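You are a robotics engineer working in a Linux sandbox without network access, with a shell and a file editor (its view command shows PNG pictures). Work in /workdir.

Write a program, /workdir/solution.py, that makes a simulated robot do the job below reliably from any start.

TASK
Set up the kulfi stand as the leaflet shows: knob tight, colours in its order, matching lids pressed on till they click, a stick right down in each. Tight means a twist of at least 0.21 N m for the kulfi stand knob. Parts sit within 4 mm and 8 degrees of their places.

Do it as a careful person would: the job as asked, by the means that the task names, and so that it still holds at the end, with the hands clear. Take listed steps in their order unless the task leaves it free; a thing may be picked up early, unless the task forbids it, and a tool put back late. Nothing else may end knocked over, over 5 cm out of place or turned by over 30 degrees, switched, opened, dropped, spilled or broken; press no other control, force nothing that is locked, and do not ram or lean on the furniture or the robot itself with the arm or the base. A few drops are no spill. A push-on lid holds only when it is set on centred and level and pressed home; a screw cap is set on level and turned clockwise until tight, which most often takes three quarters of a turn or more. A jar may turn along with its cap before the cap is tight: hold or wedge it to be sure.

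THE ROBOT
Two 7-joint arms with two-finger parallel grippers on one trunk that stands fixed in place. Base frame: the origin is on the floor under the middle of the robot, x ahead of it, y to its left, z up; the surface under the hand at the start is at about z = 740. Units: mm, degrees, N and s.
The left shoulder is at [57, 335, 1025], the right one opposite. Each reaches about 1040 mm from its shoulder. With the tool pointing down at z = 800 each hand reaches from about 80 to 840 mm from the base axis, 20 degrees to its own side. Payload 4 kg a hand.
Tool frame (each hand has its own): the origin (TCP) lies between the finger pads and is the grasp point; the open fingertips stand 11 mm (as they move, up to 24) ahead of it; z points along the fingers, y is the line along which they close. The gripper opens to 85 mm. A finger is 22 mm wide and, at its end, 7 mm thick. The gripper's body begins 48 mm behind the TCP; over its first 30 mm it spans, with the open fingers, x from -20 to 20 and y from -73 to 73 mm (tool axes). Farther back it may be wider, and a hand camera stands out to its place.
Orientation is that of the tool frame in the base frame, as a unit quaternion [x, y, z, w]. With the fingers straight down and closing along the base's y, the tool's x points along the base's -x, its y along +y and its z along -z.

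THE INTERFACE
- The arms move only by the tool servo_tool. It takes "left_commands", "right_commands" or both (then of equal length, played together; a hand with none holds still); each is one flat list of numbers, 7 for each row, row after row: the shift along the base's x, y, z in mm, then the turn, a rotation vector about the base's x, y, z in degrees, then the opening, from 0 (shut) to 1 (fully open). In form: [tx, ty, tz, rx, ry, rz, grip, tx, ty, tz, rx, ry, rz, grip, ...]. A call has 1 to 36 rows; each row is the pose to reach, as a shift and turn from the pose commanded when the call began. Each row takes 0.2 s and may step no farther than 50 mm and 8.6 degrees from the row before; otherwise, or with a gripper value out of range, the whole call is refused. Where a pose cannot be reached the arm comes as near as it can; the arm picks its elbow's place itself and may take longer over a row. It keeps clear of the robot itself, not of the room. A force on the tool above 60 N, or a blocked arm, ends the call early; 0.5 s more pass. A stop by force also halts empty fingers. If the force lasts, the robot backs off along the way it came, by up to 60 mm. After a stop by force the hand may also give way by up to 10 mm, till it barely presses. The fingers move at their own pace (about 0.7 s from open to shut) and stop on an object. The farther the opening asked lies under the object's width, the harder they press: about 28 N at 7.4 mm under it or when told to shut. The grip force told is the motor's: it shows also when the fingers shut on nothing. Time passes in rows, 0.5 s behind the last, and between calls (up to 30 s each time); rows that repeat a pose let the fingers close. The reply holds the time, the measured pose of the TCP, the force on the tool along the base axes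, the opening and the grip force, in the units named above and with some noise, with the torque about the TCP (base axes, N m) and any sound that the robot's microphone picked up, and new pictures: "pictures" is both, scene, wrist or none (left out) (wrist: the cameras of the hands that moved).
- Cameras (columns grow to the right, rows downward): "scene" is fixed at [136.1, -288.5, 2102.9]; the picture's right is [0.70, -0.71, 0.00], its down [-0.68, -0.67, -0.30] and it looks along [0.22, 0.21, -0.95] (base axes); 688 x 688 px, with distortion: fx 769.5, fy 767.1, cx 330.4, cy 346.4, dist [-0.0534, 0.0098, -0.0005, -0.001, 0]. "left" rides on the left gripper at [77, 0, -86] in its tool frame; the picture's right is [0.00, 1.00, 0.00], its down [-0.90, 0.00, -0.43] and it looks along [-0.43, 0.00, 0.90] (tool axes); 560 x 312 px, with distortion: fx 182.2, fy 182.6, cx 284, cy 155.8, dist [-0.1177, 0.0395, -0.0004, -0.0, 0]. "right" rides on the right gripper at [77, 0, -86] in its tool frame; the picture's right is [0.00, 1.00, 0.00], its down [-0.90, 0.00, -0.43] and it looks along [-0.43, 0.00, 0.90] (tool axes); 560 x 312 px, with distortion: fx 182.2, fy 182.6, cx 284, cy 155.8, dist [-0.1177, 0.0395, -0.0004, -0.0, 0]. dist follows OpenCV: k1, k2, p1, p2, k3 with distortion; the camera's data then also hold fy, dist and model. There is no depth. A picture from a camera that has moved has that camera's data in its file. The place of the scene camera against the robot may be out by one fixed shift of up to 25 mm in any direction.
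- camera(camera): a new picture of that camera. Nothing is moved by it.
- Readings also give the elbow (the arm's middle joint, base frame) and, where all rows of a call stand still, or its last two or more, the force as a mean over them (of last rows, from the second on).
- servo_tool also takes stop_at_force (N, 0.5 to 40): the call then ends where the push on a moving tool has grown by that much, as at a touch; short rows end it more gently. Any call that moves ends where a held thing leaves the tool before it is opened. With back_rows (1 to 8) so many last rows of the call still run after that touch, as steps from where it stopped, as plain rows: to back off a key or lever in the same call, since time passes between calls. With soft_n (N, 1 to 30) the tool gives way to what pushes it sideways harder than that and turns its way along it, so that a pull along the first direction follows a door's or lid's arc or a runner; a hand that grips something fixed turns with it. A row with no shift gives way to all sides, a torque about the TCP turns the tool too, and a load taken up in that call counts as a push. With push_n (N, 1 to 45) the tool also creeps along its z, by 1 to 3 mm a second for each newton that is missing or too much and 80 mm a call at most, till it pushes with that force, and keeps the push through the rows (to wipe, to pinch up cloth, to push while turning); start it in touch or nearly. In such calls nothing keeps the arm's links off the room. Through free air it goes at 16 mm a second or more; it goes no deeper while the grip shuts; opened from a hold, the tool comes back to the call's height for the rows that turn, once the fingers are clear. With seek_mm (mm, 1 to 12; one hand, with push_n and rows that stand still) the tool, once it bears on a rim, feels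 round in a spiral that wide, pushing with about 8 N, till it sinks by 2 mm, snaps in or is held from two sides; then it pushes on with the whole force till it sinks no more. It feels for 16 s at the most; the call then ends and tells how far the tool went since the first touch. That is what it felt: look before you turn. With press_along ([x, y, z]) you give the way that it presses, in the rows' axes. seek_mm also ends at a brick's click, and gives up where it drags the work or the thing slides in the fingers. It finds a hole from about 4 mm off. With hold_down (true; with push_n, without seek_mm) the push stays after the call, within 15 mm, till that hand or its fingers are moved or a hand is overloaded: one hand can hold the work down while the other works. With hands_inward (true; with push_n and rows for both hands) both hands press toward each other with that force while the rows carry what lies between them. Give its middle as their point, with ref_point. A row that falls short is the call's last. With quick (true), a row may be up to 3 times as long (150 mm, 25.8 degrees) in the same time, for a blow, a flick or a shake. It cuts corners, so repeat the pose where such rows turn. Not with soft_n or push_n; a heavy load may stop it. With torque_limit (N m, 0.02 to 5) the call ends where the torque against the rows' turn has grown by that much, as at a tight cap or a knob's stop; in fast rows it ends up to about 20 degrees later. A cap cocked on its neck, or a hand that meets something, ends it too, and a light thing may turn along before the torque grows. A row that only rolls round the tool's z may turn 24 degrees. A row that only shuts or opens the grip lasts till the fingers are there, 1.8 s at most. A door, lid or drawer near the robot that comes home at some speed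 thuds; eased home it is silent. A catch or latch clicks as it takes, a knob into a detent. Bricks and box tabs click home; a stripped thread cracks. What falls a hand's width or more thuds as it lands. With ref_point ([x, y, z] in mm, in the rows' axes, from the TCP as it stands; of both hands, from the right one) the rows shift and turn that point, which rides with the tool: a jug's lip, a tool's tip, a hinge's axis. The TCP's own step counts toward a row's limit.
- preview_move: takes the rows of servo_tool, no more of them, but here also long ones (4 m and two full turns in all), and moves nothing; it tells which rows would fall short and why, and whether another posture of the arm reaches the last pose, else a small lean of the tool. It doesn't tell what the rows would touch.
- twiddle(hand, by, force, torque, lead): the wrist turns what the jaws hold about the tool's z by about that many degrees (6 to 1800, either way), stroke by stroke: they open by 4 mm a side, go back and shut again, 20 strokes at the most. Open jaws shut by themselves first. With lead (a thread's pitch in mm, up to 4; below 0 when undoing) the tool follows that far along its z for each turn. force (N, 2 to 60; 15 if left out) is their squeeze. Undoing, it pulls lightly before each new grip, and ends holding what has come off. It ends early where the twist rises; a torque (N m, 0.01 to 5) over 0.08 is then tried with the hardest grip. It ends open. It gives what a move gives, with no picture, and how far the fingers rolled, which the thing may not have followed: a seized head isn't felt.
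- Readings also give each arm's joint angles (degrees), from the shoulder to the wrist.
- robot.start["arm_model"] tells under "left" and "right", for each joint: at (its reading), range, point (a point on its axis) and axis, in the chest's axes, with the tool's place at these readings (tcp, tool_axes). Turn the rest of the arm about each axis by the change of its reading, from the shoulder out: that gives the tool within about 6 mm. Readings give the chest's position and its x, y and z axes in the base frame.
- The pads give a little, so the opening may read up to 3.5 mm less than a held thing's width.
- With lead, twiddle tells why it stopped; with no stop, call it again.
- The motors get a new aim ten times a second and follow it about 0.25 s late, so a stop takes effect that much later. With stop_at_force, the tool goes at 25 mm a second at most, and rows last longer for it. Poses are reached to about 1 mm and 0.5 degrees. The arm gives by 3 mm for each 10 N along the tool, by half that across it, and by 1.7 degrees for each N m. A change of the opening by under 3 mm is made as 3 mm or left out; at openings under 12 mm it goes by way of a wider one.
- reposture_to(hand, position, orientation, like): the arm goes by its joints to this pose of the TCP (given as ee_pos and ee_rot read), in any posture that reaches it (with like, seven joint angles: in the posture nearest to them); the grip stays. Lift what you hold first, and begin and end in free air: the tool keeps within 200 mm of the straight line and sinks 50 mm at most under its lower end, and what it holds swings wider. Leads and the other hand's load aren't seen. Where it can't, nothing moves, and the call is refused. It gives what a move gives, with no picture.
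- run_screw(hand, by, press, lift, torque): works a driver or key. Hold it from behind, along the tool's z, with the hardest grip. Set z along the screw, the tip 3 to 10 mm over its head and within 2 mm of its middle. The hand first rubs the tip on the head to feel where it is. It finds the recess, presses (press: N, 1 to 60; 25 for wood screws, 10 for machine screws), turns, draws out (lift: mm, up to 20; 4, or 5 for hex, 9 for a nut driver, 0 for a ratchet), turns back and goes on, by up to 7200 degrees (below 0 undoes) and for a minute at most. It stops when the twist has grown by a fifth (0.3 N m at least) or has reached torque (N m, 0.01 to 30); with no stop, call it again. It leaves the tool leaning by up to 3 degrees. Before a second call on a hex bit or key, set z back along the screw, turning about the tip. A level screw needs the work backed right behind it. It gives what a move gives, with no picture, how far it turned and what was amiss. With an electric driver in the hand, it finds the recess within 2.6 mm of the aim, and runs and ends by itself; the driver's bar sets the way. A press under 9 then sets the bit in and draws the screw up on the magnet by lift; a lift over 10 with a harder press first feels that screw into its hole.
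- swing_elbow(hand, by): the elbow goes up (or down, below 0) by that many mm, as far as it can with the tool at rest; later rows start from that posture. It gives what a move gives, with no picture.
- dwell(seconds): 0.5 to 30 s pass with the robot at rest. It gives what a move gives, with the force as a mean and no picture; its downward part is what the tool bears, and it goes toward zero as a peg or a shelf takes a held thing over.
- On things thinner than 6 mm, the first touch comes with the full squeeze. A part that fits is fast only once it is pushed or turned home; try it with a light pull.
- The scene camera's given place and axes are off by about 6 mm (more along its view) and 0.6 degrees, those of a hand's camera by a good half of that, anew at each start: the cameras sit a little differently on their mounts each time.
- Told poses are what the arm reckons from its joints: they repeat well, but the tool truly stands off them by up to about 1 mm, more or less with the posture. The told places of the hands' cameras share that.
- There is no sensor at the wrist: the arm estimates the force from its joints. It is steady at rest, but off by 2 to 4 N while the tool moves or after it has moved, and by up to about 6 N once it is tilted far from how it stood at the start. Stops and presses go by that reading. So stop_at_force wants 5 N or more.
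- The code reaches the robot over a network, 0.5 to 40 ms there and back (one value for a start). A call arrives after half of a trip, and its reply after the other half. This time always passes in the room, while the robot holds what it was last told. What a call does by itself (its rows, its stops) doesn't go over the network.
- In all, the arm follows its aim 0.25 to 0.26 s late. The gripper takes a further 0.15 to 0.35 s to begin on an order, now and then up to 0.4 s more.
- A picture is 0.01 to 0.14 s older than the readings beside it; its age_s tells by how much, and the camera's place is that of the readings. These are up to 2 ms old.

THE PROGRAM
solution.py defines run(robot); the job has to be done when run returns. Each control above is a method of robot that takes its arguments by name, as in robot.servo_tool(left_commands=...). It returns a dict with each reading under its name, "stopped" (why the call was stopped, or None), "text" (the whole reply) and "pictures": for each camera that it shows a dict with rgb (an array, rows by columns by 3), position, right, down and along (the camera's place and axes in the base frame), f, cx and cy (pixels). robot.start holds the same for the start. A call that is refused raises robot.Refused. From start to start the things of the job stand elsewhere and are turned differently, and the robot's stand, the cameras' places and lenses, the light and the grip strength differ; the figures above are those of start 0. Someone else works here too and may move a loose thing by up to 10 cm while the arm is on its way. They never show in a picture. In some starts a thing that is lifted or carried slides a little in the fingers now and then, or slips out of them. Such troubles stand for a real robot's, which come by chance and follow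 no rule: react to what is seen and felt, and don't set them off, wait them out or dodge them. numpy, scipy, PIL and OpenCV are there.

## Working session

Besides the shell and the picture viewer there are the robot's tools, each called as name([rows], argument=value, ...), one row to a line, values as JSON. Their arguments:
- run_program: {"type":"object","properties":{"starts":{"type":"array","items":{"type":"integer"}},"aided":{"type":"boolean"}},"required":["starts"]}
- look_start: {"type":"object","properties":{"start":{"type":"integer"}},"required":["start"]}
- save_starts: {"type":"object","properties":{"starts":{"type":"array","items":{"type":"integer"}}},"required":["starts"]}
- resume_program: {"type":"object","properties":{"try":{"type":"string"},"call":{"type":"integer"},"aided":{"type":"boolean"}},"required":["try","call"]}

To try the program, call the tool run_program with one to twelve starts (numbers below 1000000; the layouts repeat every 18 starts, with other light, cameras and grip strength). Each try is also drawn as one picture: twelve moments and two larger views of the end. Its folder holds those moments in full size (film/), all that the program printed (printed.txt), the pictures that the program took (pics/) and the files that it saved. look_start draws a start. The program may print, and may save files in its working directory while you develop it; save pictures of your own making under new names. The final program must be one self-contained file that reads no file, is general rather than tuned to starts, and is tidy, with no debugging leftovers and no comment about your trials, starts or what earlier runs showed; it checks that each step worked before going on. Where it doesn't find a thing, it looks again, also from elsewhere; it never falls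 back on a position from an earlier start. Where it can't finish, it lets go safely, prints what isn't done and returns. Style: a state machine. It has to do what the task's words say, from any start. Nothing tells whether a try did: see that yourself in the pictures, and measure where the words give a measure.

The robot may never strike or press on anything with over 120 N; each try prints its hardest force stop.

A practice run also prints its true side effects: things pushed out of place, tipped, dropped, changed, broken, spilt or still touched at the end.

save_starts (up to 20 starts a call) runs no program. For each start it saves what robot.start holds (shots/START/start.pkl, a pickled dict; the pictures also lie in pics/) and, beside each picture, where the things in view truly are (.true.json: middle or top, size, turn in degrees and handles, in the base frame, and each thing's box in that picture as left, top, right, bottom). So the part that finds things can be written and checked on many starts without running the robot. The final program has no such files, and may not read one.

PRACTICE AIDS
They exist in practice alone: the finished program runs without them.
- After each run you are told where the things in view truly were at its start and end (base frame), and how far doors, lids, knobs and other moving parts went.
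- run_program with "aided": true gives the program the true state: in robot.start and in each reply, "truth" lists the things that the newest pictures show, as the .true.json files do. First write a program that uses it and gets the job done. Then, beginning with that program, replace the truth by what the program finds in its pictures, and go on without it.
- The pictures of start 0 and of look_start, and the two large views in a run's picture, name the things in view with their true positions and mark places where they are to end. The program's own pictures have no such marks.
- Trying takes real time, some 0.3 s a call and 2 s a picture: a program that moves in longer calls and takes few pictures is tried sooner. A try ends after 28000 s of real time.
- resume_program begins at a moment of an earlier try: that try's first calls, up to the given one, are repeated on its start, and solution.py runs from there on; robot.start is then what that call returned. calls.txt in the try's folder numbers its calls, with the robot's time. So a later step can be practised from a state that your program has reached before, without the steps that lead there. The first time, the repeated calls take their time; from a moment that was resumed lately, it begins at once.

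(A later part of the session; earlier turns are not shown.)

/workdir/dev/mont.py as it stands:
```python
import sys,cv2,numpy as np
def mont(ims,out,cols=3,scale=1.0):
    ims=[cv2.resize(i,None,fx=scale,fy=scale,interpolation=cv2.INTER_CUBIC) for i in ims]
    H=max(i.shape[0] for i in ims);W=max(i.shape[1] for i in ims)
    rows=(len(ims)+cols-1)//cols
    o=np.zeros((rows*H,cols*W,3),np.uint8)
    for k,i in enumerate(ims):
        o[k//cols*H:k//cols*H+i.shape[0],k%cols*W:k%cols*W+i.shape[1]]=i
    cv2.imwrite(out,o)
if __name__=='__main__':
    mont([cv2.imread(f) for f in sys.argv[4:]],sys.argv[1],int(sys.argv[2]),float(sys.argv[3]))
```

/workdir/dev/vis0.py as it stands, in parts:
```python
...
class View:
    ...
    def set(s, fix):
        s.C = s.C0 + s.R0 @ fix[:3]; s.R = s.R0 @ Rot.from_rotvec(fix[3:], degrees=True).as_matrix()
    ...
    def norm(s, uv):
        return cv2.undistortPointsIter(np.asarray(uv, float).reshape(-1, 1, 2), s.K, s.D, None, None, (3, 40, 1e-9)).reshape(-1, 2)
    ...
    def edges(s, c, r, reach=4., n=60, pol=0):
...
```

run_program(starts=[4,5,7,8,9,10,11,12,13,14,16,17], aided=true)

```text
start 4: the program ran to its end; ended at 71 s after 47 calls; force stops 0; side effects: none; picture: runs/011_start4/film.png
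truly, at the start (base frame, mm): kulfi stand middle [566.0, 57.0, 780.0], turned -84.0 degrees; holed kulfi plate middle [716.0, 323.0, 748.0], turned -38.0 degrees; filled kulfi mould middle [456.0, 209.0, 782.0], turned -80.0 degrees; kulfi stick middle [742.0, -158.0, 813.0], turned -122.0 degrees; filled kulfi mould middle [444.0, 273.0, 782.0], turned 86.0 degrees; kulfi stick middle [721.0, -193.0, 813.0], turned -122.0 degrees; filled kulfi mould middle [358.0, 373.0, 782.0], turned 147.0 degrees; kulfi stick middle [699.0, -225.0, 813.0], turned -122.0 degrees; filled kulfi mould middle [434.0, 417.0, 782.0], turned 85.0 degrees; kulfi stick middle [679.0, -261.0, 813.0], turned -122.0 degrees; filled kulfi mould middle [476.0, 346.0, 782.0], turned -22.0 degrees; kulfi stick middle [657.0, -294.0, 813.0], turned -122.0 degrees; filled kulfi mould middle [352.0, 41.0, 782.0], turned 93.0 degrees; kulfi stick middle [635.0, -327.0, 813.0], turned -122.0 degrees; kulfi stand knob middle [385.0, 101.0, 753.0], turned -20.0 degrees; kulfi mould lid middle [396.0, -304.0, 749.0], turned -110.0 degrees
truly, at the end (base frame, mm): kulfi stand middle [566.0, 57.0, 780.0], turned -84.0 degrees; holed kulfi plate middle [716.0, 323.0, 748.0], turned -38.0 degrees; filled kulfi mould middle [456.0, 209.0, 782.0], turned -80.0 degrees; kulfi stick middle [742.0, -158.0, 813.0], turned -122.0 degrees; filled kulfi mould middle [444.0, 273.0, 782.0], turned 86.0 degrees; kulfi stick middle [721.0, -193.0, 813.0], turned -122.0 degrees; filled kulfi mould middle [358.0, 373.0, 782.0], turned 147.0 degrees; kulfi stick middle [699.0, -225.0, 813.0], turned -122.0 degrees; filled kulfi mould middle [434.0, 417.0, 782.0], turned 85.0 degrees; kulfi stick middle [679.0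, -261.0, 813.0], turned -122.0 degrees; filled kulfi mould middle [476.0, 346.0, 782.0], turned -22.0 degrees; kulfi stick middle [657.0, -294.0, 813.0], turned -122.0 degrees; filled kulfi mould middle [352.0, 41.0, 782.0], turned 93.0 degrees; kulfi stick middle [635.0, -327.0, 813.0], turned -122.0 degrees; kulfi stand knob middle [385.0, 101.0, 753.0], turned -20.0 degrees; kulfi mould lid middle [396.0, -304.0, 749.0], turned -110.0 degrees

start 5: the program ran to its end; ended at 69 s after 47 calls; force stops 0; side effects: none; picture: runs/011_start5/film.png
truly, at the start (base frame, mm): kulfi stand middle [446.0, 80.0, 780.0], turned -91.0 degrees; holed kulfi plate middle [568.0, 344.0, 748.0], turned 172.0 degrees; filled kulfi mould middle [321.0, 328.0, 782.0], turned 3.0 degrees; kulfi stick middle [599.0, -1.0, 813.0], turned -81.0 degrees; filled kulfi mould middle [398.0, 469.0, 782.0], turned 118.0 degrees; kulfi stick middle [607.0, -41.0, 813.0], turned -81.0 degrees; filled kulfi mould middle [389.0, 353.0, 782.0], turned 88.0 degrees; kulfi stick middle [611.0, -80.0, 813.0], turned -81.0 degrees; filled kulfi mould middle [246.0, 326.0, 782.0], turned -90.0 degrees; kulfi stick middle [619.0, -120.0, 813.0], turned -81.0 degrees; filled kulfi mould middle [380.0, 241.0, 782.0], turned -56.0 degrees; kulfi stick middle [625.0, -159.0, 813.0], turned -81.0 degrees; filled kulfi mould middle [273.0, 188.0, 782.0], turned -136.0 degrees; kulfi stick middle [630.0, -199.0, 813.0], turned -81.0 degrees; kulfi stand knob middle [264.0, 117.0, 753.0], turned 157.0 degrees; kulfi mould lid middle [301.0, -275.0, 749.0], turned 122.0 degrees
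truly, at the end (base frame, mm): kulfi stand middle [446.0, 80.0, 780.0], turned -91.0 degrees; holed kulfi plate middle [568.0, 344.0, 748.0], turned 172.0 degrees; filled kulfi mould middle [321.0, 328.0, 782.0], turned 3.0 degrees; kulfi stick middle [599.0, -1.0, 813.0], turned -81.0 degrees; filled kulfi mould middle [398.0, 469.0, 782.0], turned 118.0 degrees; kulfi stick middle [607.0, -41.0, 813.0], turned -81.0 degrees; filled kulfi mould middle [389.0, 353.0, 782.0], turned 88.0 degrees; kulfi stick middle [611.0, -80.0, 813.0], turned -81.0 degrees; filled kulfi mould middle [246.0, 326.0, 782.0], turned -90.0 degrees; kulfi stick middle [619.0, -120.0, 813.0], turned -81.0 degrees; filled kulfi mould middle [380.0, 241.0, 782.0], turned -56.0 degrees; kulfi stick middle [625.0, -159.0, 813.0], turned -81.0 degrees; filled kulfi mould middle [273.0, 188.0, 782.0], turned -136.0 degrees; kulfi stick middle [630.0, -199.0, 813.0], turned -81.0 degrees; kulfi stand knob middle [264.0, 117.0, 753.0], turned 157.0 degrees; kulfi mould lid middle [301.0, -275.0, 749.0], turned 122.0 degrees

start 7: the program ran to its end; ended at 74 s after 47 calls; force stops 0; side effects: none; picture: runs/011_start7/film.png
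truly, at the start (base frame, mm): kulfi stand middle [625.0, 29.0, 780.0], turned -91.0 degrees; holed kulfi plate middle [698.0, 335.0, 748.0], turned 84.0 degrees; filled kulfi mould middle [408.0, 106.0, 782.0], turned 22.0 degrees; kulfi stick middle [697.0, -132.0, 813.0], turned -61.0 degrees; filled kulfi mould middle [563.0, 414.0, 782.0], turned -180.0 degrees; kulfi stick middle [718.0, -167.0, 813.0], turned -61.0 degrees; filled kulfi mould middle [431.0, 184.0, 782.0], turned -113.0 degrees; kulfi stick middle [736.0, -202.0, 813.0], turned -61.0 degrees; filled kulfi mould middle [431.0, 341.0, 782.0], turned 163.0 degrees; kulfi stick middle [757.0, -237.0, 813.0], turned -61.0 degrees; filled kulfi mould middle [439.0, 269.0, 782.0], turned 39.0 degrees; kulfi stick middle [776.0, -271.0, 813.0], turned -61.0 degrees; filled kulfi mould middle [573.0, 170.0, 782.0], turned -83.0 degrees; kulfi stick middle [794.0, -307.0, 813.0], turned -61.0 degrees; kulfi stand knob middle [420.0, -4.0, 753.0], turned 107.0 degrees; kulfi mould lid middle [485.0, -274.0, 749.0], turned -58.0 degrees
truly, at the end (base frame, mm): kulfi stand middle [625.0, 29.0, 780.0], turned -91.0 degrees; holed kulfi plate middle [698.0, 335.0, 748.0], turned 84.0 degrees; filled kulfi mould middle [408.0, 106.0, 782.0], turned 22.0 degrees; kulfi stick middle [697.0, -132.0, 813.0], turned -61.0 degrees; filled kulfi mould middle [563.0, 414.0, 782.0], turned -180.0 degrees; kulfi stick middle [718.0, -167.0, 813.0], turned -61.0 degrees; filled kulfi mould middle [431.0, 184.0, 782.0], turned -113.0 degrees; kulfi stick middle [736.0, -202.0, 813.0], turned -61.0 degrees; filled kulfi mould middle [431.0, 341.0, 782.0], turned 163.0 degrees; kulfi stick middle [757.0, -237.0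, 813.0], turned -61.0 degrees; filled kulfi mould middle [439.0, 269.0, 782.0], turned 39.0 degrees; kulfi stick middle [776.0, -271.0, 813.0], turned -61.0 degrees; filled kulfi mould middle [573.0, 170.0, 782.0], turned -83.0 degrees; kulfi stick middle [794.0, -307.0, 813.0], turned -61.0 degrees; kulfi stand knob middle [420.0, -4.0, 753.0], turned 107.0 degrees; kulfi mould lid middle [485.0, -274.0, 749.0], turned -58.0 degrees

start 8: the program ran to its end; ended at 73 s after 47 calls; force stops 0; side effects: none; picture: runs/011_start8/film.png
truly, at the start (base frame, mm): kulfi stand middle [620.0, -20.0, 780.0], turned -90.0 degrees; holed kulfi plate middle [701.0, 201.0, 748.0], turned -100.0 degrees; filled kulfi mould middle [462.0, 66.0, 782.0], turned -111.0 degrees; kulfi stick middle [727.0, -224.0, 813.0], turned -100.0 degrees; filled kulfi mould middle [440.0, 377.0, 782.0], turned -133.0 degrees; kulfi stick middle [722.0, -264.0, 813.0], turned -100.0 degrees; filled kulfi mould middle [468.0, 263.0, 782.0], turned 5.0 degrees; kulfi stick middle [714.0, -303.0, 813.0], turned -100.0 degrees; filled kulfi mould middle [555.0, 401.0, 782.0], turned -20.0 degrees; kulfi stick middle [709.0, -343.0, 813.0], turned -100.0 degrees; filled kulfi mould middle [473.0, -18.0, 782.0], turned 103.0 degrees; kulfi stick middle [702.0, -382.0, 813.0], turned -100.0 degrees; filled kulfi mould middle [446.0, 187.0, 782.0], turned 82.0 degrees; kulfi stick middle [694.0, -421.0, 813.0], turned -100.0 degrees; kulfi stand knob middle [407.0, -31.0, 753.0], turned -86.0 degrees; kulfi mould lid middle [423.0, -366.0, 749.0], turned 15.0 degrees
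truly, at the end (base frame, mm): kulfi stand middle [620.0, -20.0, 780.0], turned -90.0 degrees; holed kulfi plate middle [701.0, 201.0, 748.0], turned -100.0 degrees; filled kulfi mould middle [462.0, 66.0, 782.0], turned -111.0 degrees; kulfi stick middle [727.0, -224.0, 813.0], turned -100.0 degrees; filled kulfi mould middle [440.0, 377.0, 782.0], turned -133.0 degrees; kulfi stick middle [722.0, -264.0, 813.0], turned -100.0 degrees; filled kulfi mould middle [468.0, 263.0, 782.0], turned 5.0 degrees; kulfi stick middle [714.0, -303.0, 813.0], turned -100.0 degrees; filled kulfi mould middle [555.0, 401.0, 782.0], turned -20.0 degrees; kulfi stick middle [709.0, -343.0, 813.0], turned -100.0 degrees; filled kulfi mould middle [473.0, -18.0, 782.0], turned 103.0 degrees; kulfi stick middle [702.0, -382.0, 813.0], turned -100.0 degrees; filled kulfi mould middle [446.0, 187.0, 782.0], turned 82.0 degrees; kulfi stick middle [694.0, -421.0, 813.0], turned -100.0 degrees; kulfi stand knob middle [407.0, -31.0, 753.0], turned -86.0 degrees; kulfi mould lid middle [464.0, -139.0, 749.0], turned 168.0 degrees

start 9: the program ran to its end; ended at 74 s after 47 calls; force stops 0; side effects: none; picture: runs/011_start9/film.png
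truly, at the start (base frame, mm): kulfi stand middle [542.0, -34.0, 780.0], turned -82.0 degrees; holed kulfi plate middle [613.0, 256.0, 748.0], turned -86.0 degrees; filled kulfi mould middle [381.0, -57.0, 782.0], turned -129.0 degrees; kulfi stick middle [607.0, -203.0, 813.0], turned -79.0 degrees; filled kulfi mould middle [415.0, 114.0, 782.0], turned -22.0 degrees; kulfi stick middle [617.0, -243.0, 813.0], turned -79.0 degrees; filled kulfi mould middle [433.0, 187.0, 782.0], turned 27.0 degrees; kulfi stick middle [623.0, -282.0, 813.0], turned -79.0 degrees; filled kulfi mould middle [324.0, 99.0, 782.0], turned -40.0 degrees; kulfi stick middle [633.0, -321.0, 813.0], turned -79.0 degrees; filled kulfi mould middle [342.0, 219.0, 782.0], turned -24.0 degrees; kulfi stick middle [640.0, -360.0, 813.0], turned -79.0 degrees; filled kulfi mould middle [337.0, 312.0, 782.0], turned 170.0 degrees; kulfi stick middle [647.0, -399.0, 813.0], turned -79.0 degrees; kulfi stand knob middle [343.0, -144.0, 753.0], turned -52.0 degrees; kulfi mould lid middle [501.0, -453.0, 749.0], turned -127.0 degrees
truly, at the end (base frame, mm): kulfi stand middle [542.0, -34.0, 780.0], turned -82.0 degrees; holed kulfi plate middle [613.0, 256.0, 748.0], turned -86.0 degrees; filled kulfi mould middle [381.0, -57.0, 782.0], turned -129.0 degrees; kulfi stick middle [607.0, -203.0, 813.0], turned -79.0 degrees; filled kulfi mould middle [415.0, 114.0, 782.0], turned -22.0 degrees; kulfi stick middle [617.0, -243.0, 813.0], turned -79.0 degrees; filled kulfi mould middle [433.0, 187.0, 782.0], turned 27.0 degrees; kulfi stick middle [623.0, -282.0, 813.0], turned -79.0 degrees; filled kulfi mould middle [324.0, 99.0, 782.0], turned -40.0 degrees; kulfi stick middle [633.0,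 -321.0, 813.0], turned -79.0 degrees; filled kulfi mould middle [342.0, 219.0, 782.0], turned -24.0 degrees; kulfi stick middle [640.0, -360.0, 813.0], turned -79.0 degrees; filled kulfi mould middle [337.0, 312.0, 782.0], turned 170.0 degrees; kulfi stick middle [647.0, -399.0, 813.0], turned -79.0 degrees; kulfi stand knob middle [343.0, -144.0, 753.0], turned -52.0 degrees; kulfi mould lid middle [501.0, -453.0, 749.0], turned -127.0 degrees

start 10: the program ran to its end; ended at 74 s after 47 calls; force stops 0; side effects: none; picture: runs/011_start10/film.png
truly, at the start (base frame, mm): kulfi stand middle [562.0, -52.0, 780.0], turned -89.0 degrees; holed kulfi plate middle [675.0, 164.0, 748.0], turned -92.0 degrees; filled kulfi mould middle [354.0, 19.0, 782.0], turned -90.0 degrees; kulfi stick middle [643.0, -259.0, 813.0], turned -81.0 degrees; filled kulfi mould middle [502.0, 134.0, 782.0], turned -103.0 degrees; kulfi stick middle [651.0, -298.0, 813.0], turned -81.0 degrees; filled kulfi mould middle [488.0, 240.0, 782.0], turned 144.0 degrees; kulfi stick middle [656.0, -338.0, 813.0], turned -81.0 degrees; filled kulfi mould middle [462.0, 318.0, 782.0], turned -13.0 degrees; kulfi stick middle [664.0, -377.0, 813.0], turned -81.0 degrees; filled kulfi mould middle [397.0, -94.0, 782.0], turned -116.0 degrees; kulfi stick middle [670.0, -417.0, 813.0], turned -81.0 degrees; filled kulfi mould middle [431.0, 148.0, 782.0], turned 30.0 degrees; kulfi stick middle [675.0, -456.0, 813.0], turned -81.0 degrees; kulfi stand knob middle [420.0, 9.0, 753.0], turned -14.0 degrees; kulfi mould lid middle [384.0, -388.0, 749.0], turned 53.0 degrees
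truly, at the end (base frame, mm): kulfi stand middle [562.0, -52.0, 780.0], turned -89.0 degrees; holed kulfi plate middle [675.0, 164.0, 748.0], turned -92.0 degrees; filled kulfi mould middle [354.0, 19.0, 782.0], turned -90.0 degrees; kulfi stick middle [643.0, -259.0, 813.0], turned -81.0 degrees; filled kulfi mould middle [502.0, 134.0, 782.0], turned -103.0 degrees; kulfi stick middle [651.0, -298.0, 813.0], turned -81.0 degrees; filled kulfi mould middle [488.0, 240.0, 782.0], turned 144.0 degrees; kulfi stick middle [656.0, -338.0, 813.0], turned -81.0 degrees; filled kulfi mould middle [462.0, 318.0, 782.0], turned -13.0 degrees; kulfi stick middle [664.0, -377.0, 813.0], turned -81.0 degrees; filled kulfi mould middle [397.0, -94.0, 782.0], turned -116.0 degrees; kulfi stick middle [670.0, -417.0, 813.0], turned -81.0 degrees; filled kulfi mould middle [431.0, 148.0, 782.0], turned 30.0 degrees; kulfi stick middle [675.0, -456.0, 813.0], turned -81.0 degrees; kulfi stand knob middle [420.0, 9.0, 753.0], turned -14.0 degrees; kulfi mould lid middle [384.0, -388.0, 749.0], turned 53.0 degrees

start 11: the program ran to its end; ended at 73 s after 47 calls; force stops 0; side effects: none; picture: runs/011_start11/film.png
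truly, at the start (base frame, mm): kulfi stand middle [570.0, 80.0, 780.0], turned -90.0 degrees; holed kulfi plate middle [679.0, 380.0, 748.0], turned -179.0 degrees; filled kulfi mould middle [411.0, 130.0, 782.0], turned 71.0 degrees; kulfi stick middle [669.0, -95.0, 813.0], turned -83.0 degrees; filled kulfi mould middle [515.0, 327.0, 782.0], turned -106.0 degrees; kulfi stick middle [675.0, -135.0, 813.0], turned -83.0 degrees; filled kulfi mould middle [378.0, 465.0, 782.0], turned 24.0 degrees; kulfi stick middle [678.0, -175.0, 813.0], turned -83.0 degrees; filled kulfi mould middle [443.0, 392.0, 782.0], turned -72.0 degrees; kulfi stick middle [685.0, -215.0, 813.0], turned -83.0 degrees; filled kulfi mould middle [328.0, 288.0, 782.0], turned -56.0 degrees; kulfi stick middle [689.0, -255.0, 813.0], turned -83.0 degrees; filled kulfi mould middle [528.0, 237.0, 782.0], turned -95.0 degrees; kulfi stick middle [692.0, -294.0, 813.0], turned -83.0 degrees; kulfi stand knob middle [413.0, 38.0, 753.0], turned 121.0 degrees; kulfi mould lid middle [395.0, -249.0, 749.0], turned -170.0 degrees
truly, at the end (base frame, mm): kulfi stand middle [570.0, 80.0, 780.0], turned -90.0 degrees; holed kulfi plate middle [679.0, 380.0, 748.0], turned -179.0 degrees; filled kulfi mould middle [411.0, 130.0, 782.0], turned 71.0 degrees; kulfi stick middle [669.0, -95.0, 813.0], turned -83.0 degrees; filled kulfi mould middle [515.0, 327.0, 782.0], turned -106.0 degrees; kulfi stick middle [675.0, -135.0, 813.0], turned -83.0 degrees; filled kulfi mould middle [378.0, 465.0, 782.0], turned 24.0 degrees; kulfi stick middle [678.0, -175.0, 813.0], turned -83.0 degrees; filled kulfi mould middle [443.0, 392.0, 782.0], turned -72.0 degrees; kulfi stick middle [685.0, -215.0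, 813.0], turned -83.0 degrees; filled kulfi mould middle [328.0, 288.0, 782.0], turned -56.0 degrees; kulfi stick middle [689.0, -255.0, 813.0], turned -83.0 degrees; filled kulfi mould middle [528.0, 237.0, 782.0], turned -95.0 degrees; kulfi stick middle [692.0, -294.0, 813.0], turned -83.0 degrees; kulfi stand knob middle [413.0, 38.0, 753.0], turned 121.0 degrees; kulfi mould lid middle [395.0, -249.0, 749.0], turned -170.0 degrees

start 12: the program ran to its end; ended at 70 s after 47 calls; force stops 0; side effects: none; picture: runs/011_start12/film.png
truly, at the start (base frame, mm): kulfi stand middle [516.0, -41.0, 780.0], turned -95.0 degrees; holed kulfi plate middle [565.0, 188.0, 748.0], turned 22.0 degrees; filled kulfi mould middle [337.0, 40.0, 782.0], turned -45.0 degrees; kulfi stick middle [559.0, -284.0, 813.0], turned -59.0 degrees; filled kulfi mould middle [373.0, 145.0, 782.0], turned -32.0 degrees; kulfi stick middle [582.0, -318.0, 813.0], turned -59.0 degrees; filled kulfi mould middle [389.0, 248.0, 782.0], turned 122.0 degrees; kulfi stick middle [601.0, -352.0, 813.0], turned -59.0 degrees; filled kulfi mould middle [434.0, 360.0, 782.0], turned 129.0 degrees; kulfi stick middle [623.0, -386.0, 813.0], turned -59.0 degrees; filled kulfi mould middle [313.0, 287.0, 782.0], turned 167.0 degrees; kulfi stick middle [644.0, -420.0, 813.0], turned -59.0 degrees; filled kulfi mould middle [282.0, -48.0, 782.0], turned 145.0 degrees; kulfi stick middle [663.0, -455.0, 813.0], turned -59.0 degrees; kulfi stand knob middle [355.0, -24.0, 753.0], turned 94.0 degrees; kulfi mould lid middle [345.0, -408.0, 749.0], turned 173.0 degrees
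truly, at the end (base frame, mm): kulfi stand middle [516.0, -41.0, 780.0], turned -95.0 degrees; holed kulfi plate middle [565.0, 188.0, 748.0], turned 22.0 degrees; filled kulfi mould middle [337.0, 40.0, 782.0], turned -45.0 degrees; kulfi stick middle [559.0, -284.0, 813.0], turned -59.0 degrees; filled kulfi mould middle [373.0, 145.0, 782.0], turned -32.0 degrees; kulfi stick middle [582.0, -318.0, 813.0], turned -59.0 degrees; filled kulfi mould middle [389.0, 248.0, 782.0], turned 122.0 degrees; kulfi stick middle [601.0, -352.0, 813.0], turned -59.0 degrees; filled kulfi mould middle [434.0, 360.0, 782.0], turned 129.0 degrees; kulfi stick middle [623.0, -386.0, 813.0], turned -59.0 degrees; filled kulfi mould middle [313.0, 287.0, 782.0], turned 167.0 degrees; kulfi stick middle [644.0, -420.0, 813.0], turned -59.0 degrees; filled kulfi mould middle [282.0, -48.0, 782.0], turned 145.0 degrees; kulfi stick middle [663.0, -455.0, 813.0], turned -59.0 degrees; kulfi stand knob middle [355.0, -24.0, 753.0], turned 94.0 degrees; kulfi mould lid middle [345.0, -408.0, 749.0], turned 173.0 degrees

start 13: the program ran to its end; ended at 78 s after 47 calls; force stops 0; side effects: none; picture: runs/011_start13/film.png
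truly, at the start (base frame, mm): kulfi stand middle [513.0, -24.0, 780.0], turned -85.0 degrees; holed kulfi plate middle [584.0, 240.0, 748.0], turned 150.0 degrees; filled kulfi mould middle [343.0, 129.0, 782.0], turned -165.0 degrees; kulfi stick middle [636.0, -231.0, 813.0], turned -121.0 degrees; filled kulfi mould middle [666.0, 60.0, 782.0], turned -131.0 degrees; kulfi stick middle [617.0, -267.0, 813.0], turned -121.0 degrees; filled kulfi mould middle [337.0, 49.0, 782.0], turned 13.0 degrees; kulfi stick middle [595.0, -300.0, 813.0], turned -121.0 degrees; filled kulfi mould middle [364.0, 291.0, 782.0], turned -81.0 degrees; kulfi stick middle [575.0, -335.0, 813.0], turned -121.0 degrees; filled kulfi mould middle [418.0, 164.0, 782.0], turned 53.0 degrees; kulfi stick middle [554.0, -369.0, 813.0], turned -121.0 degrees; filled kulfi mould middle [496.0, 404.0, 782.0], turned 96.0 degrees; kulfi stick middle [532.0, -402.0, 813.0], turned -121.0 degrees; kulfi stand knob middle [375.0, -125.0, 753.0], turned -109.0 degrees; kulfi mould lid middle [450.0, -411.0, 749.0], turned -115.0 degrees
truly, at the end (base frame, mm): kulfi stand middle [513.0, -24.0, 780.0], turned -85.0 degrees; holed kulfi plate middle [584.0, 240.0, 748.0], turned 150.0 degrees; filled kulfi mould middle [343.0, 129.0, 782.0], turned -165.0 degrees; kulfi stick middle [636.0, -231.0, 813.0], turned -121.0 degrees; filled kulfi mould middle [666.0, 60.0, 782.0], turned -131.0 degrees; kulfi stick middle [617.0, -267.0, 813.0], turned -121.0 degrees; filled kulfi mould middle [337.0, 49.0, 782.0], turned 13.0 degrees; kulfi stick middle [595.0, -300.0, 813.0], turned -121.0 degrees; filled kulfi mould middle [364.0, 291.0, 782.0], turned -81.0 degrees; kulfi stick middle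 [575.0, -335.0, 813.0], turned -121.0 degrees; filled kulfi mould middle [418.0, 164.0, 782.0], turned 53.0 degrees; kulfi stick middle [554.0, -369.0, 813.0], turned -121.0 degrees; filled kulfi mould middle [496.0, 404.0, 782.0], turned 96.0 degrees; kulfi stick middle [532.0, -402.0, 813.0], turned -121.0 degrees; kulfi stand knob middle [375.0, -125.0, 753.0], turned -109.0 degrees; kulfi mould lid middle [450.0, -411.0, 749.0], turned -115.0 degrees

start 14: the program ran to its end; ended at 73 s after 47 calls; force stops 0; side effects: none; picture: runs/011_start14/film.png
truly, at the start (base frame, mm): kulfi stand middle [607.0, 42.0, 780.0], turned -86.0 degrees; holed kulfi plate middle [669.0, 316.0, 748.0], turned -16.0 degrees; filled kulfi mould middle [418.0, 128.0, 782.0], turned -128.0 degrees; kulfi stick middle [738.0, -142.0, 813.0], turned -105.0 degrees; filled kulfi mould middle [433.0, 211.0, 782.0], turned -66.0 degrees; kulfi stick middle [729.0, -181.0, 813.0], turned -105.0 degrees; filled kulfi mould middle [477.0, 372.0, 782.0], turned -85.0 degrees; kulfi stick middle [718.0, -219.0, 813.0], turned -105.0 degrees; filled kulfi mould middle [392.0, 377.0, 782.0], turned -113.0 degrees; kulfi stick middle [709.0, -259.0, 813.0], turned -105.0 degrees; filled kulfi mould middle [476.0, 296.0, 782.0], turned -21.0 degrees; kulfi stick middle [699.0, -297.0, 813.0], turned -105.0 degrees; filled kulfi mould middle [368.0, 220.0, 782.0], turned 95.0 degrees; kulfi stick middle [687.0, -335.0, 813.0], turned -105.0 degrees; kulfi stand knob middle [457.0, -29.0, 753.0], turned 38.0 degrees; kulfi mould lid middle [419.0, -272.0, 749.0], turned -52.0 degrees
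truly, at the end (base frame, mm): kulfi stand middle [607.0, 42.0, 780.0], turned -86.0 degrees; holed kulfi plate middle [669.0, 316.0, 748.0], turned -16.0 degrees; filled kulfi mould middle [418.0, 128.0, 782.0], turned -128.0 degrees; kulfi stick middle [738.0, -142.0, 813.0], turned -105.0 degrees; filled kulfi mould middle [433.0, 211.0, 782.0], turned -66.0 degrees; kulfi stick middle [729.0, -181.0, 813.0], turned -105.0 degrees; filled kulfi mould middle [477.0, 372.0, 782.0], turned -85.0 degrees; filled kulfi mould middle [392.0, 377.0, 782.0], turned -113.0 degrees; kulfi stick middle [709.0, -259.0, 813.0], turned -105.0 degrees; filled kulfi mould middle [476.0, 296.0, 782.0], turned -21.0 degrees; kulfi stick middle [699.0, -297.0, 813.0], turned -105.0 degrees; filled kulfi mould middle [368.0, 220.0, 782.0], turned 95.0 degrees; kulfi stick middle [687.0, -335.0, 813.0], turned -105.0 degrees; kulfi stand knob middle [457.0, -29.0, 753.0], turned 38.0 degrees; kulfi mould lid middle [419.0, -272.0, 749.0], turned -52.0 degrees; kulfi mould lid middle [377.0, -63.0, 749.0], turned 35.0 degrees

start 16: the program ran to its end; ended at 76 s after 47 calls; force stops 0; side effects: none; picture: runs/011_start16/film.png
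truly, at the start (base frame, mm): kulfi stand middle [540.0, -13.0, 780.0], turned -101.0 degrees; holed kulfi plate middle [618.0, 217.0, 748.0], turned -180.0 degrees; filled kulfi mould middle [344.0, 108.0, 782.0], turned 15.0 degrees; kulfi stick middle [628.0, -205.0, 813.0], turned -102.0 degrees; filled kulfi mould middle [373.0, 38.0, 782.0], turned 47.0 degrees; kulfi stick middle [622.0, -245.0, 813.0], turned -102.0 degrees; filled kulfi mould middle [345.0, 214.0, 782.0], turned -133.0 degrees; kulfi stick middle [612.0, -283.0, 813.0], turned -102.0 degrees; filled kulfi mould middle [467.0, 275.0, 782.0], turned -167.0 degrees; kulfi stick middle [605.0, -323.0, 813.0], turned -102.0 degrees; filled kulfi mould middle [453.0, 176.0, 782.0], turned 42.0 degrees; kulfi stick middle [597.0, -363.0, 813.0], turned -102.0 degrees; filled kulfi mould middle [377.0, 342.0, 782.0], turned 73.0 degrees; kulfi stick middle [587.0, -401.0, 813.0], turned -102.0 degrees; kulfi stand knob middle [296.0, 22.0, 753.0], turned -160.0 degrees; kulfi mould lid middle [371.0, -277.0, 749.0], turned -177.0 degrees
truly, at the end (base frame, mm): kulfi stand middle [540.0, -13.0, 780.0], turned -101.0 degrees; holed kulfi plate middle [618.0, 217.0, 748.0], turned -180.0 degrees; filled kulfi mould middle [344.0, 108.0, 782.0], turned 15.0 degrees; kulfi stick middle [628.0, -205.0, 813.0], turned -102.0 degrees; filled kulfi mould middle [373.0, 38.0, 782.0], turned 47.0 degrees; kulfi stick middle [622.0, -245.0, 813.0], turned -102.0 degrees; filled kulfi mould middle [345.0, 214.0, 782.0], turned -133.0 degrees; kulfi stick middle [612.0, -283.0, 813.0], turned -102.0 degrees; filled kulfi mould middle [467.0, 275.0, 782.0], turned -167.0 degrees; kulfi stick middle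 [605.0, -323.0, 813.0], turned -102.0 degrees; filled kulfi mould middle [453.0, 176.0, 782.0], turned 42.0 degrees; kulfi stick middle [597.0, -363.0, 813.0], turned -102.0 degrees; filled kulfi mould middle [377.0, 342.0, 782.0], turned 73.0 degrees; kulfi stick middle [587.0, -401.0, 813.0], turned -102.0 degrees; kulfi stand knob middle [296.0, 22.0, 753.0], turned -160.0 degrees; kulfi mould lid middle [371.0, -277.0, 749.0], turned -177.0 degrees

start 17: the program ran to its end; ended at 74 s after 47 calls; force stops 0; side effects: none; picture: runs/011_start17/film.png
truly, at the start (base frame, mm): kulfi stand middle [607.0, 52.0, 780.0], turned -83.0 degrees; holed kulfi plate middle [704.0, 329.0, 748.0], turned -36.0 degrees; filled kulfi mould middle [425.0, 195.0, 782.0], turned 9.0 degrees; kulfi stick middle [684.0, -117.0, 813.0], turned -87.0 degrees; filled kulfi mould middle [489.0, 414.0, 782.0], turned -58.0 degrees; kulfi stick middle [688.0, -158.0, 813.0], turned -87.0 degrees; filled kulfi mould middle [403.0, 338.0, 782.0], turned -61.0 degrees; kulfi stick middle [689.0, -197.0, 813.0], turned -87.0 degrees; filled kulfi mould middle [499.0, 336.0, 782.0], turned -102.0 degrees; kulfi stick middle [693.0, -238.0, 813.0], turned -87.0 degrees; filled kulfi mould middle [433.0, 265.0, 782.0], turned 17.0 degrees; kulfi stick middle [695.0, -277.0, 813.0], turned -87.0 degrees; filled kulfi mould middle [510.0, 194.0, 782.0], turned 126.0 degrees; kulfi stick middle [696.0, -317.0, 813.0], turned -87.0 degrees; kulfi stand knob middle [446.0, 107.0, 753.0], turned 147.0 degrees; kulfi mould lid middle [433.0, -293.0, 749.0], turned -115.0 degrees
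truly, at the end (base frame, mm): kulfi stand middle [607.0, 52.0, 780.0], turned -83.0 degrees; holed kulfi plate middle [704.0, 329.0, 748.0], turned -36.0 degrees; filled kulfi mould middle [425.0, 195.0, 782.0], turned 9.0 degrees; kulfi stick middle [684.0, -117.0, 813.0], turned -87.0 degrees; filled kulfi mould middle [489.0, 414.0, 782.0], turned -58.0 degrees; kulfi stick middle [688.0, -158.0, 813.0], turned -87.0 degrees; filled kulfi mould middle [403.0, 338.0, 782.0], turned -61.0 degrees; kulfi stick middle [689.0, -197.0, 813.0], turned -87.0 degrees; filled kulfi mould middle [499.0, 336.0, 782.0], turned -102.0 degrees; kulfi stick middle [693.0, -238.0, 813.0], turned -87.0 degrees; filled kulfi mould middle [433.0, 265.0, 782.0], turned 17.0 degrees; kulfi stick middle [695.0, -277.0, 813.0], turned -87.0 degrees; filled kulfi mould middle [510.0, 194.0, 782.0], turned 126.0 degrees; kulfi stick middle [696.0, -317.0, 813.0], turned -87.0 degrees; kulfi stand knob middle [446.0, 107.0, 753.0], turned 147.0 degrees; kulfi mould lid middle [433.0, -293.0, 749.0], turned -115.0 degrees
```

```bash
cd /workdir; python3 - <<'E'
import pickle,cv2,sys,glob
sys.path.insert(0,'dev')
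from mont import mont
k=[];st=[]
for r in (4,5,7,8,9,10,11,12,13,14,16,17):
    S=pickle.load(open(f'runs/011_start{r}/shots.pkl','rb'))
    for s in S:
        if s['tag']=='knob': k.append(s['pic']['rgb'][20:130,214:354,::-1])
    for s in S:
        if s['tag']=='mould': k.append(s['pic']['rgb'][20:130,214:354,::-1])
    for s in S:
        if s['tag']=='lid': k.append(s['pic']['rgb'][20:130,214:354,::-1])
    st+=[s['pic']['rgb'][:,:,::-1] for s in S if s['tag'] in('stick',)]
mont(k,'v/a.png',10,1.3); mont(st,'v/b.png',3)
E
```

```text
(no output)
```

View /workdir/v/a.png

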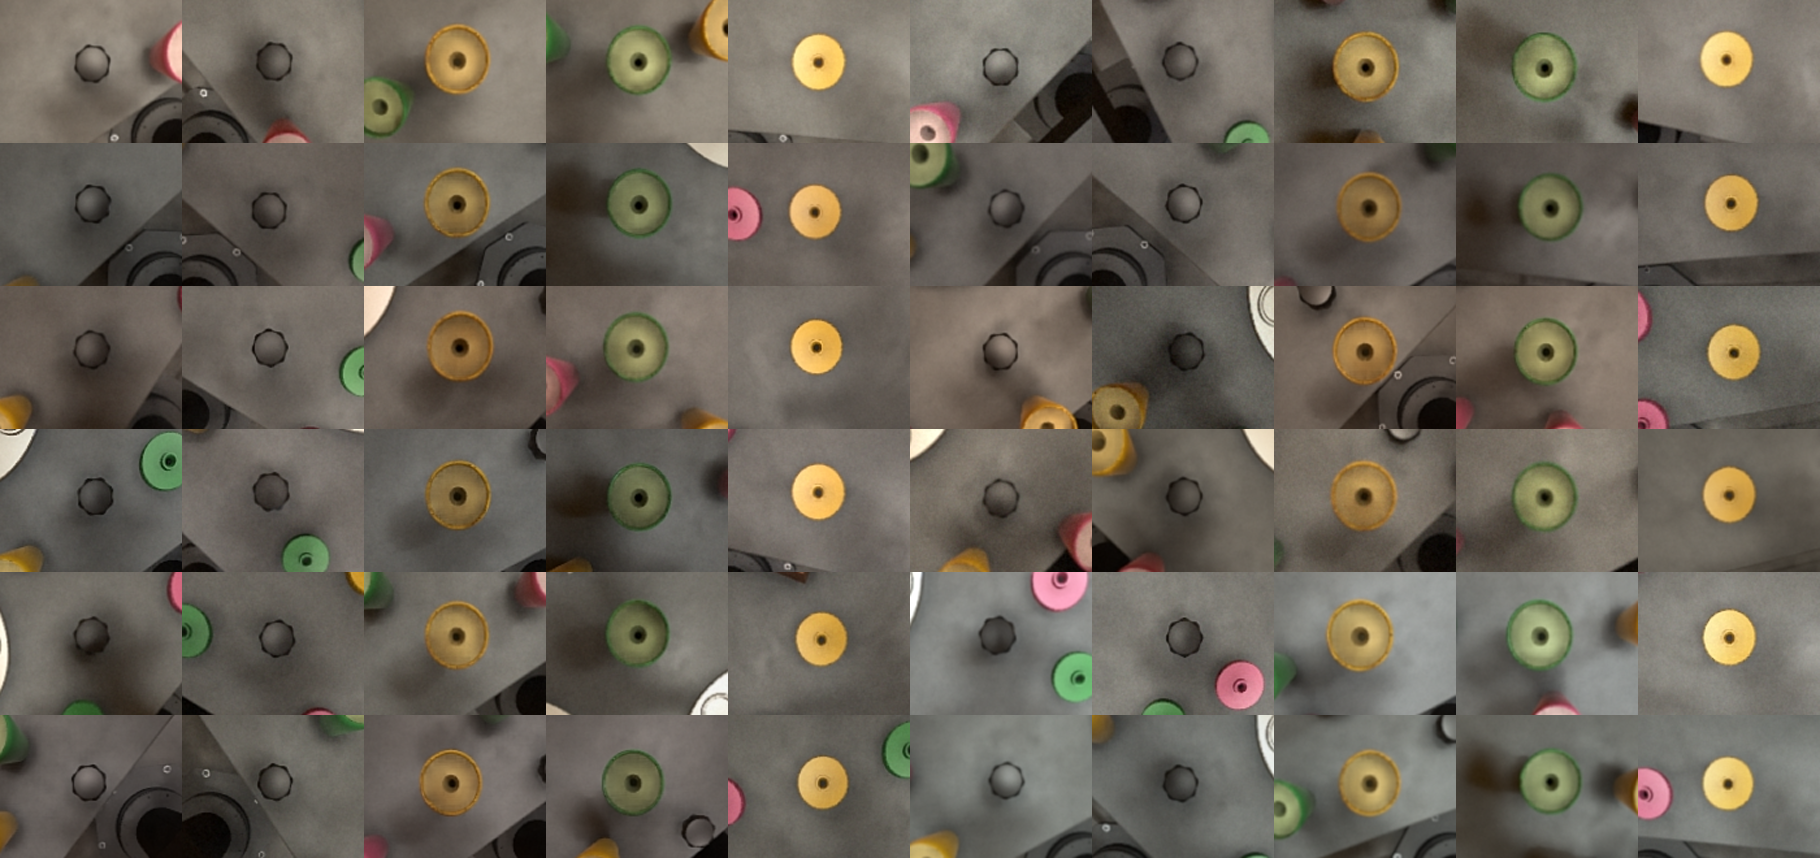

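View /workdir/v/b.png

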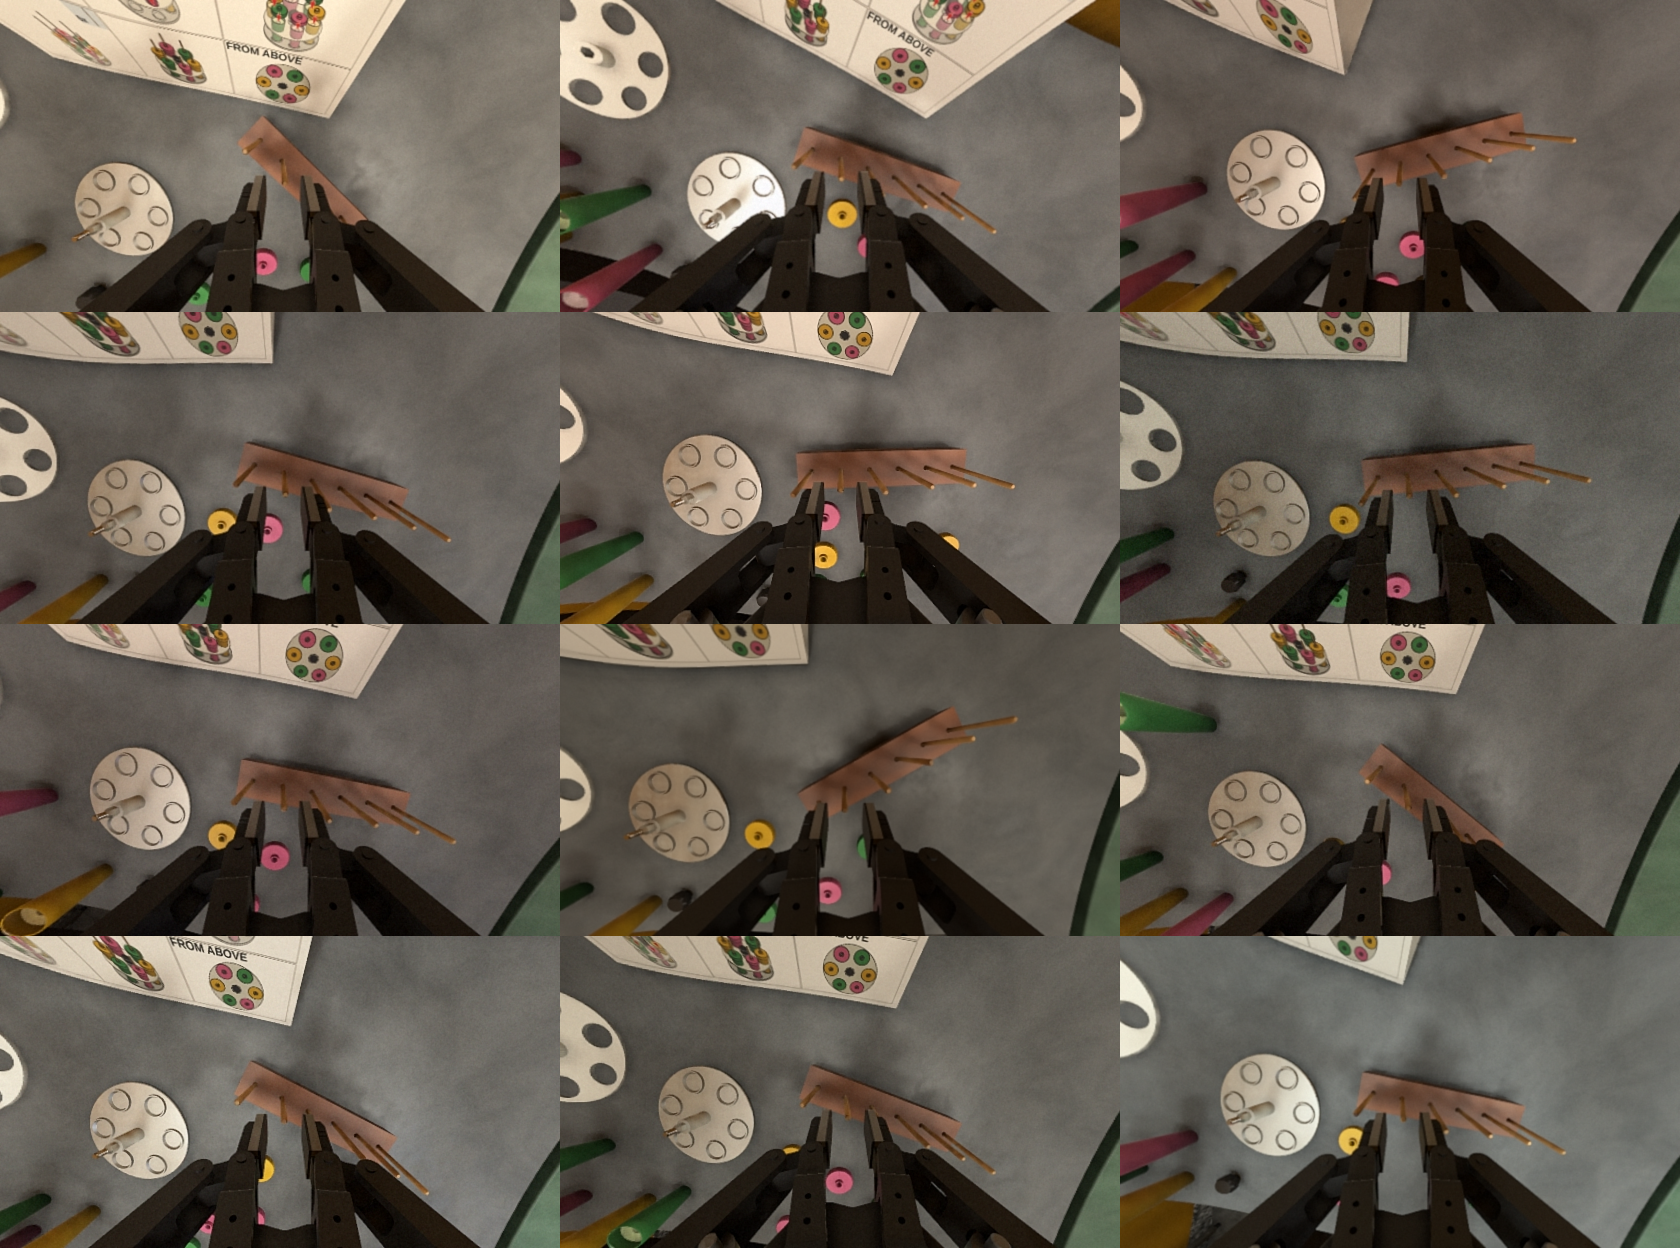

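```bash
cd /workdir/dev; cat > data.py <<'E'
import pickle,glob,re
def sets():
    for f in sorted(glob.glob('/workdir/runs/01[01]_start*/shots.pkl'),key=lambda f:int(re.findall(r'start(\d+)',f)[0])):
        S=pickle.load(open(f,'rb')); T=S[0]['truth']
        yield int(re.findall(r'start(\d+)',f)[0]),S,lambda n,T=T:[t for t in T if t['name']==n]
E
cat > c1.py <<'E'
from vis0 import *
from data import sets
np.set_printoptions(precision=2,suppress=True,linewidth=200)
for k,S,T in sets():
  st=T('kulfi stand')[0]['centre']; out=[]
  for h in ('left','right'):
    V=[View(s['pic']) for s in S if s['tag']=='cal' and s['cam']==h]
    x=np.array([0]*6+[st[0],st[1],748,88.])
    for it in range(4):
        data=[]
        for v in V:
            v.set(x[:6]); e=v.edges(x[6:9],x[9],reach=[8,4,3,3][it],n=120,pol=-1); data.append((v,np.c_[v.norm(e),np.ones(len(e))]))
        def res(x):
            o=[]
            for v,n in data:
                v.set(x[:6]); d=n@v.R.T; t=(x[8]-v.C[2])/d[:,2]; p=v.C+d*t[:,None]
                o.append((np.linalg.norm(p-x[6:9],axis=1)-x[9])*182/t)
            return np.concatenate(o)
        r=least_squares(res,x,loss='soft_l1',f_scale=.3); x=r.x
    print(k,h[0],x[:6],x[6:8]-st[:2],x[8:],'%.2f'%np.median(abs(r.fun)))
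    if k==4 and h=='left': print('  sd',np.sqrt(np.diag(np.linalg.inv(r.jac.T@r.jac)))*.3)
E
python3 c1.py
```

```text
0 l [ 2.26  1.91 -3.66 -0.05  0.24 -1.05] [1.59 0.98] [752.64  87.99] 0.17
0 r [-0.7  -3.   -2.91 -0.47  1.29 -1.79] [0.32 0.9 ] [745.99  86.71] 0.10
1 l [ 0.24 -0.62  1.57 -0.25 -0.03  0.39] [ 0.19 -0.64] [746.11  88.15] 0.08
1 r [-2.11 -1.83  5.8  -0.21  0.79 -0.59] [0.56 0.13] [746.88  88.05] 0.08
2 l [-2.64  1.42 -3.83  0.01  0.01  0.5 ] [ 0.47 -1.43] [749.38  87.47] 0.11
2 r [ 1.5   1.45 -6.36 -0.32  0.49 -0.08] [ 1.32 -1.52] [748.65  87.88] 0.10
3 l [-3.56 -5.9  -0.95 -0.6   0.01  0.53] [0.37 0.96] [744.07  88.09] 0.10
3 r [-2.58  3.69  0.73  0.62 -0.07 -0.24] [-0.85  0.62] [750.03  87.5 ] 0.10
4 l [ 0.31 -4.36  4.89 -1.06 -0.49  1.01] [0.05 0.87] [744.6   86.58] 0.16
  sd [0.59 0.9  0.51 0.14 0.09 0.15 0.04 0.04 0.68 0.18]
4 r [-3.33  1.82  1.43 -0.13  1.1  -0.29] [-0.63  1.61] [749.59  87.52] 0.10
5 l [-0.01 -1.76  3.33  0.19  0.05  0.31] [ 1.99 -0.39] [748.81  86.9 ] 0.10
5 r [ 2.1   2.43 -0.63 -0.54  0.42 -0.34] [0.86 0.12] [748.5   87.47] 0.08
7 l [-2.45  2.53  0.72 -0.2   0.14  0.57] [-0.65 -0.88] [748.88  87.27] 0.07
7 r [ 4.74  2.29 -4.42  0.56  0.07 -0.53] [-0.21 -0.25] [747.56  88.36] 0.07
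8 l [-2.99  6.51 -4.31  0.78  0.04 -0.39] [-0.5   0.38] [751.1   88.34] 0.10
8 r [ 4.15  1.    4.31 -0.17 -0.5  -0.49] [0.18 0.54] [749.03  86.71] 0.10
9 l [ 0.25  1.5   1.52 -0.26 -0.26  0.01] [-0.37 -1.53] [748.27  87.49] 0.09
9 r [-0.28  2.59 -2.81 -0.56  0.84  0.54] [ 0.2  -1.47] [746.6   87.58] 0.08
10 l [ 1.18  2.4  -4.37  0.11  0.12 -0.45] [-0.2  -1.22] [746.77  88.35] 0.08
10 r [-3.56 -0.96  2.26 -0.07  0.01  0.13] [ 0.2  -0.18] [747.23  87.41] 0.08
11 l [-3.16 -0.11  1.52  0.33  0.24 -0.07] [ 1.06 -0.12] [746.91  87.43] 0.09
11 r [-0.04 -0.06  5.03 -0.02  0.48  0.17] [0.67 0.38] [748.59  86.97] 0.09
12 l [-2.43 -3.75  3.12 -0.17  0.62  1.02] [0.33 2.23] [747.45  87.41] 0.08
12 r [ 0.28 -1.22  1.27  0.06  0.3  -0.39] [0.7  0.13] [748.68  87.4 ] 0.09
13 l [-1.66  3.29 -2.01  0.06  0.32  0.37] [ 0.22 -0.95] [748.64  87.29] 0.08
13 r [ 1.34  2.39 -2.75  0.17 -0.02 -1.09] [-0.21 -0.72] [750.32  86.64] 0.10
14 l [ 6.26 -2.88  5.6  -0.39 -0.11 -0.51] [-1.   -0.08] [747.28  87.1 ] 0.09
14 r [-2.93 -1.63  4.1  -0.19  0.45  0.45] [-1.03 -0.24] [745.83  87.52] 0.09
16 l [ 1.78  3.11 -6.79  0.23  0.32  0.31] [-0.22  1.73] [747.54  87.8 ] 0.09
16 r [-4.11  0.09 -5.53 -0.16  0.33 -0.01] [-1.01  1.18] [746.18  87.49] 0.07
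17 l [ 0.2   0.11 -8.39 -0.27 -0.11 -0.52] [-0.35 -2.59] [747.31  88.04] 0.10
17 r [-1.43 -0.53 -4.89 -0.15  0.53  0.91] [-0.04 -1.02] [748.09  87.46] 0.08
```

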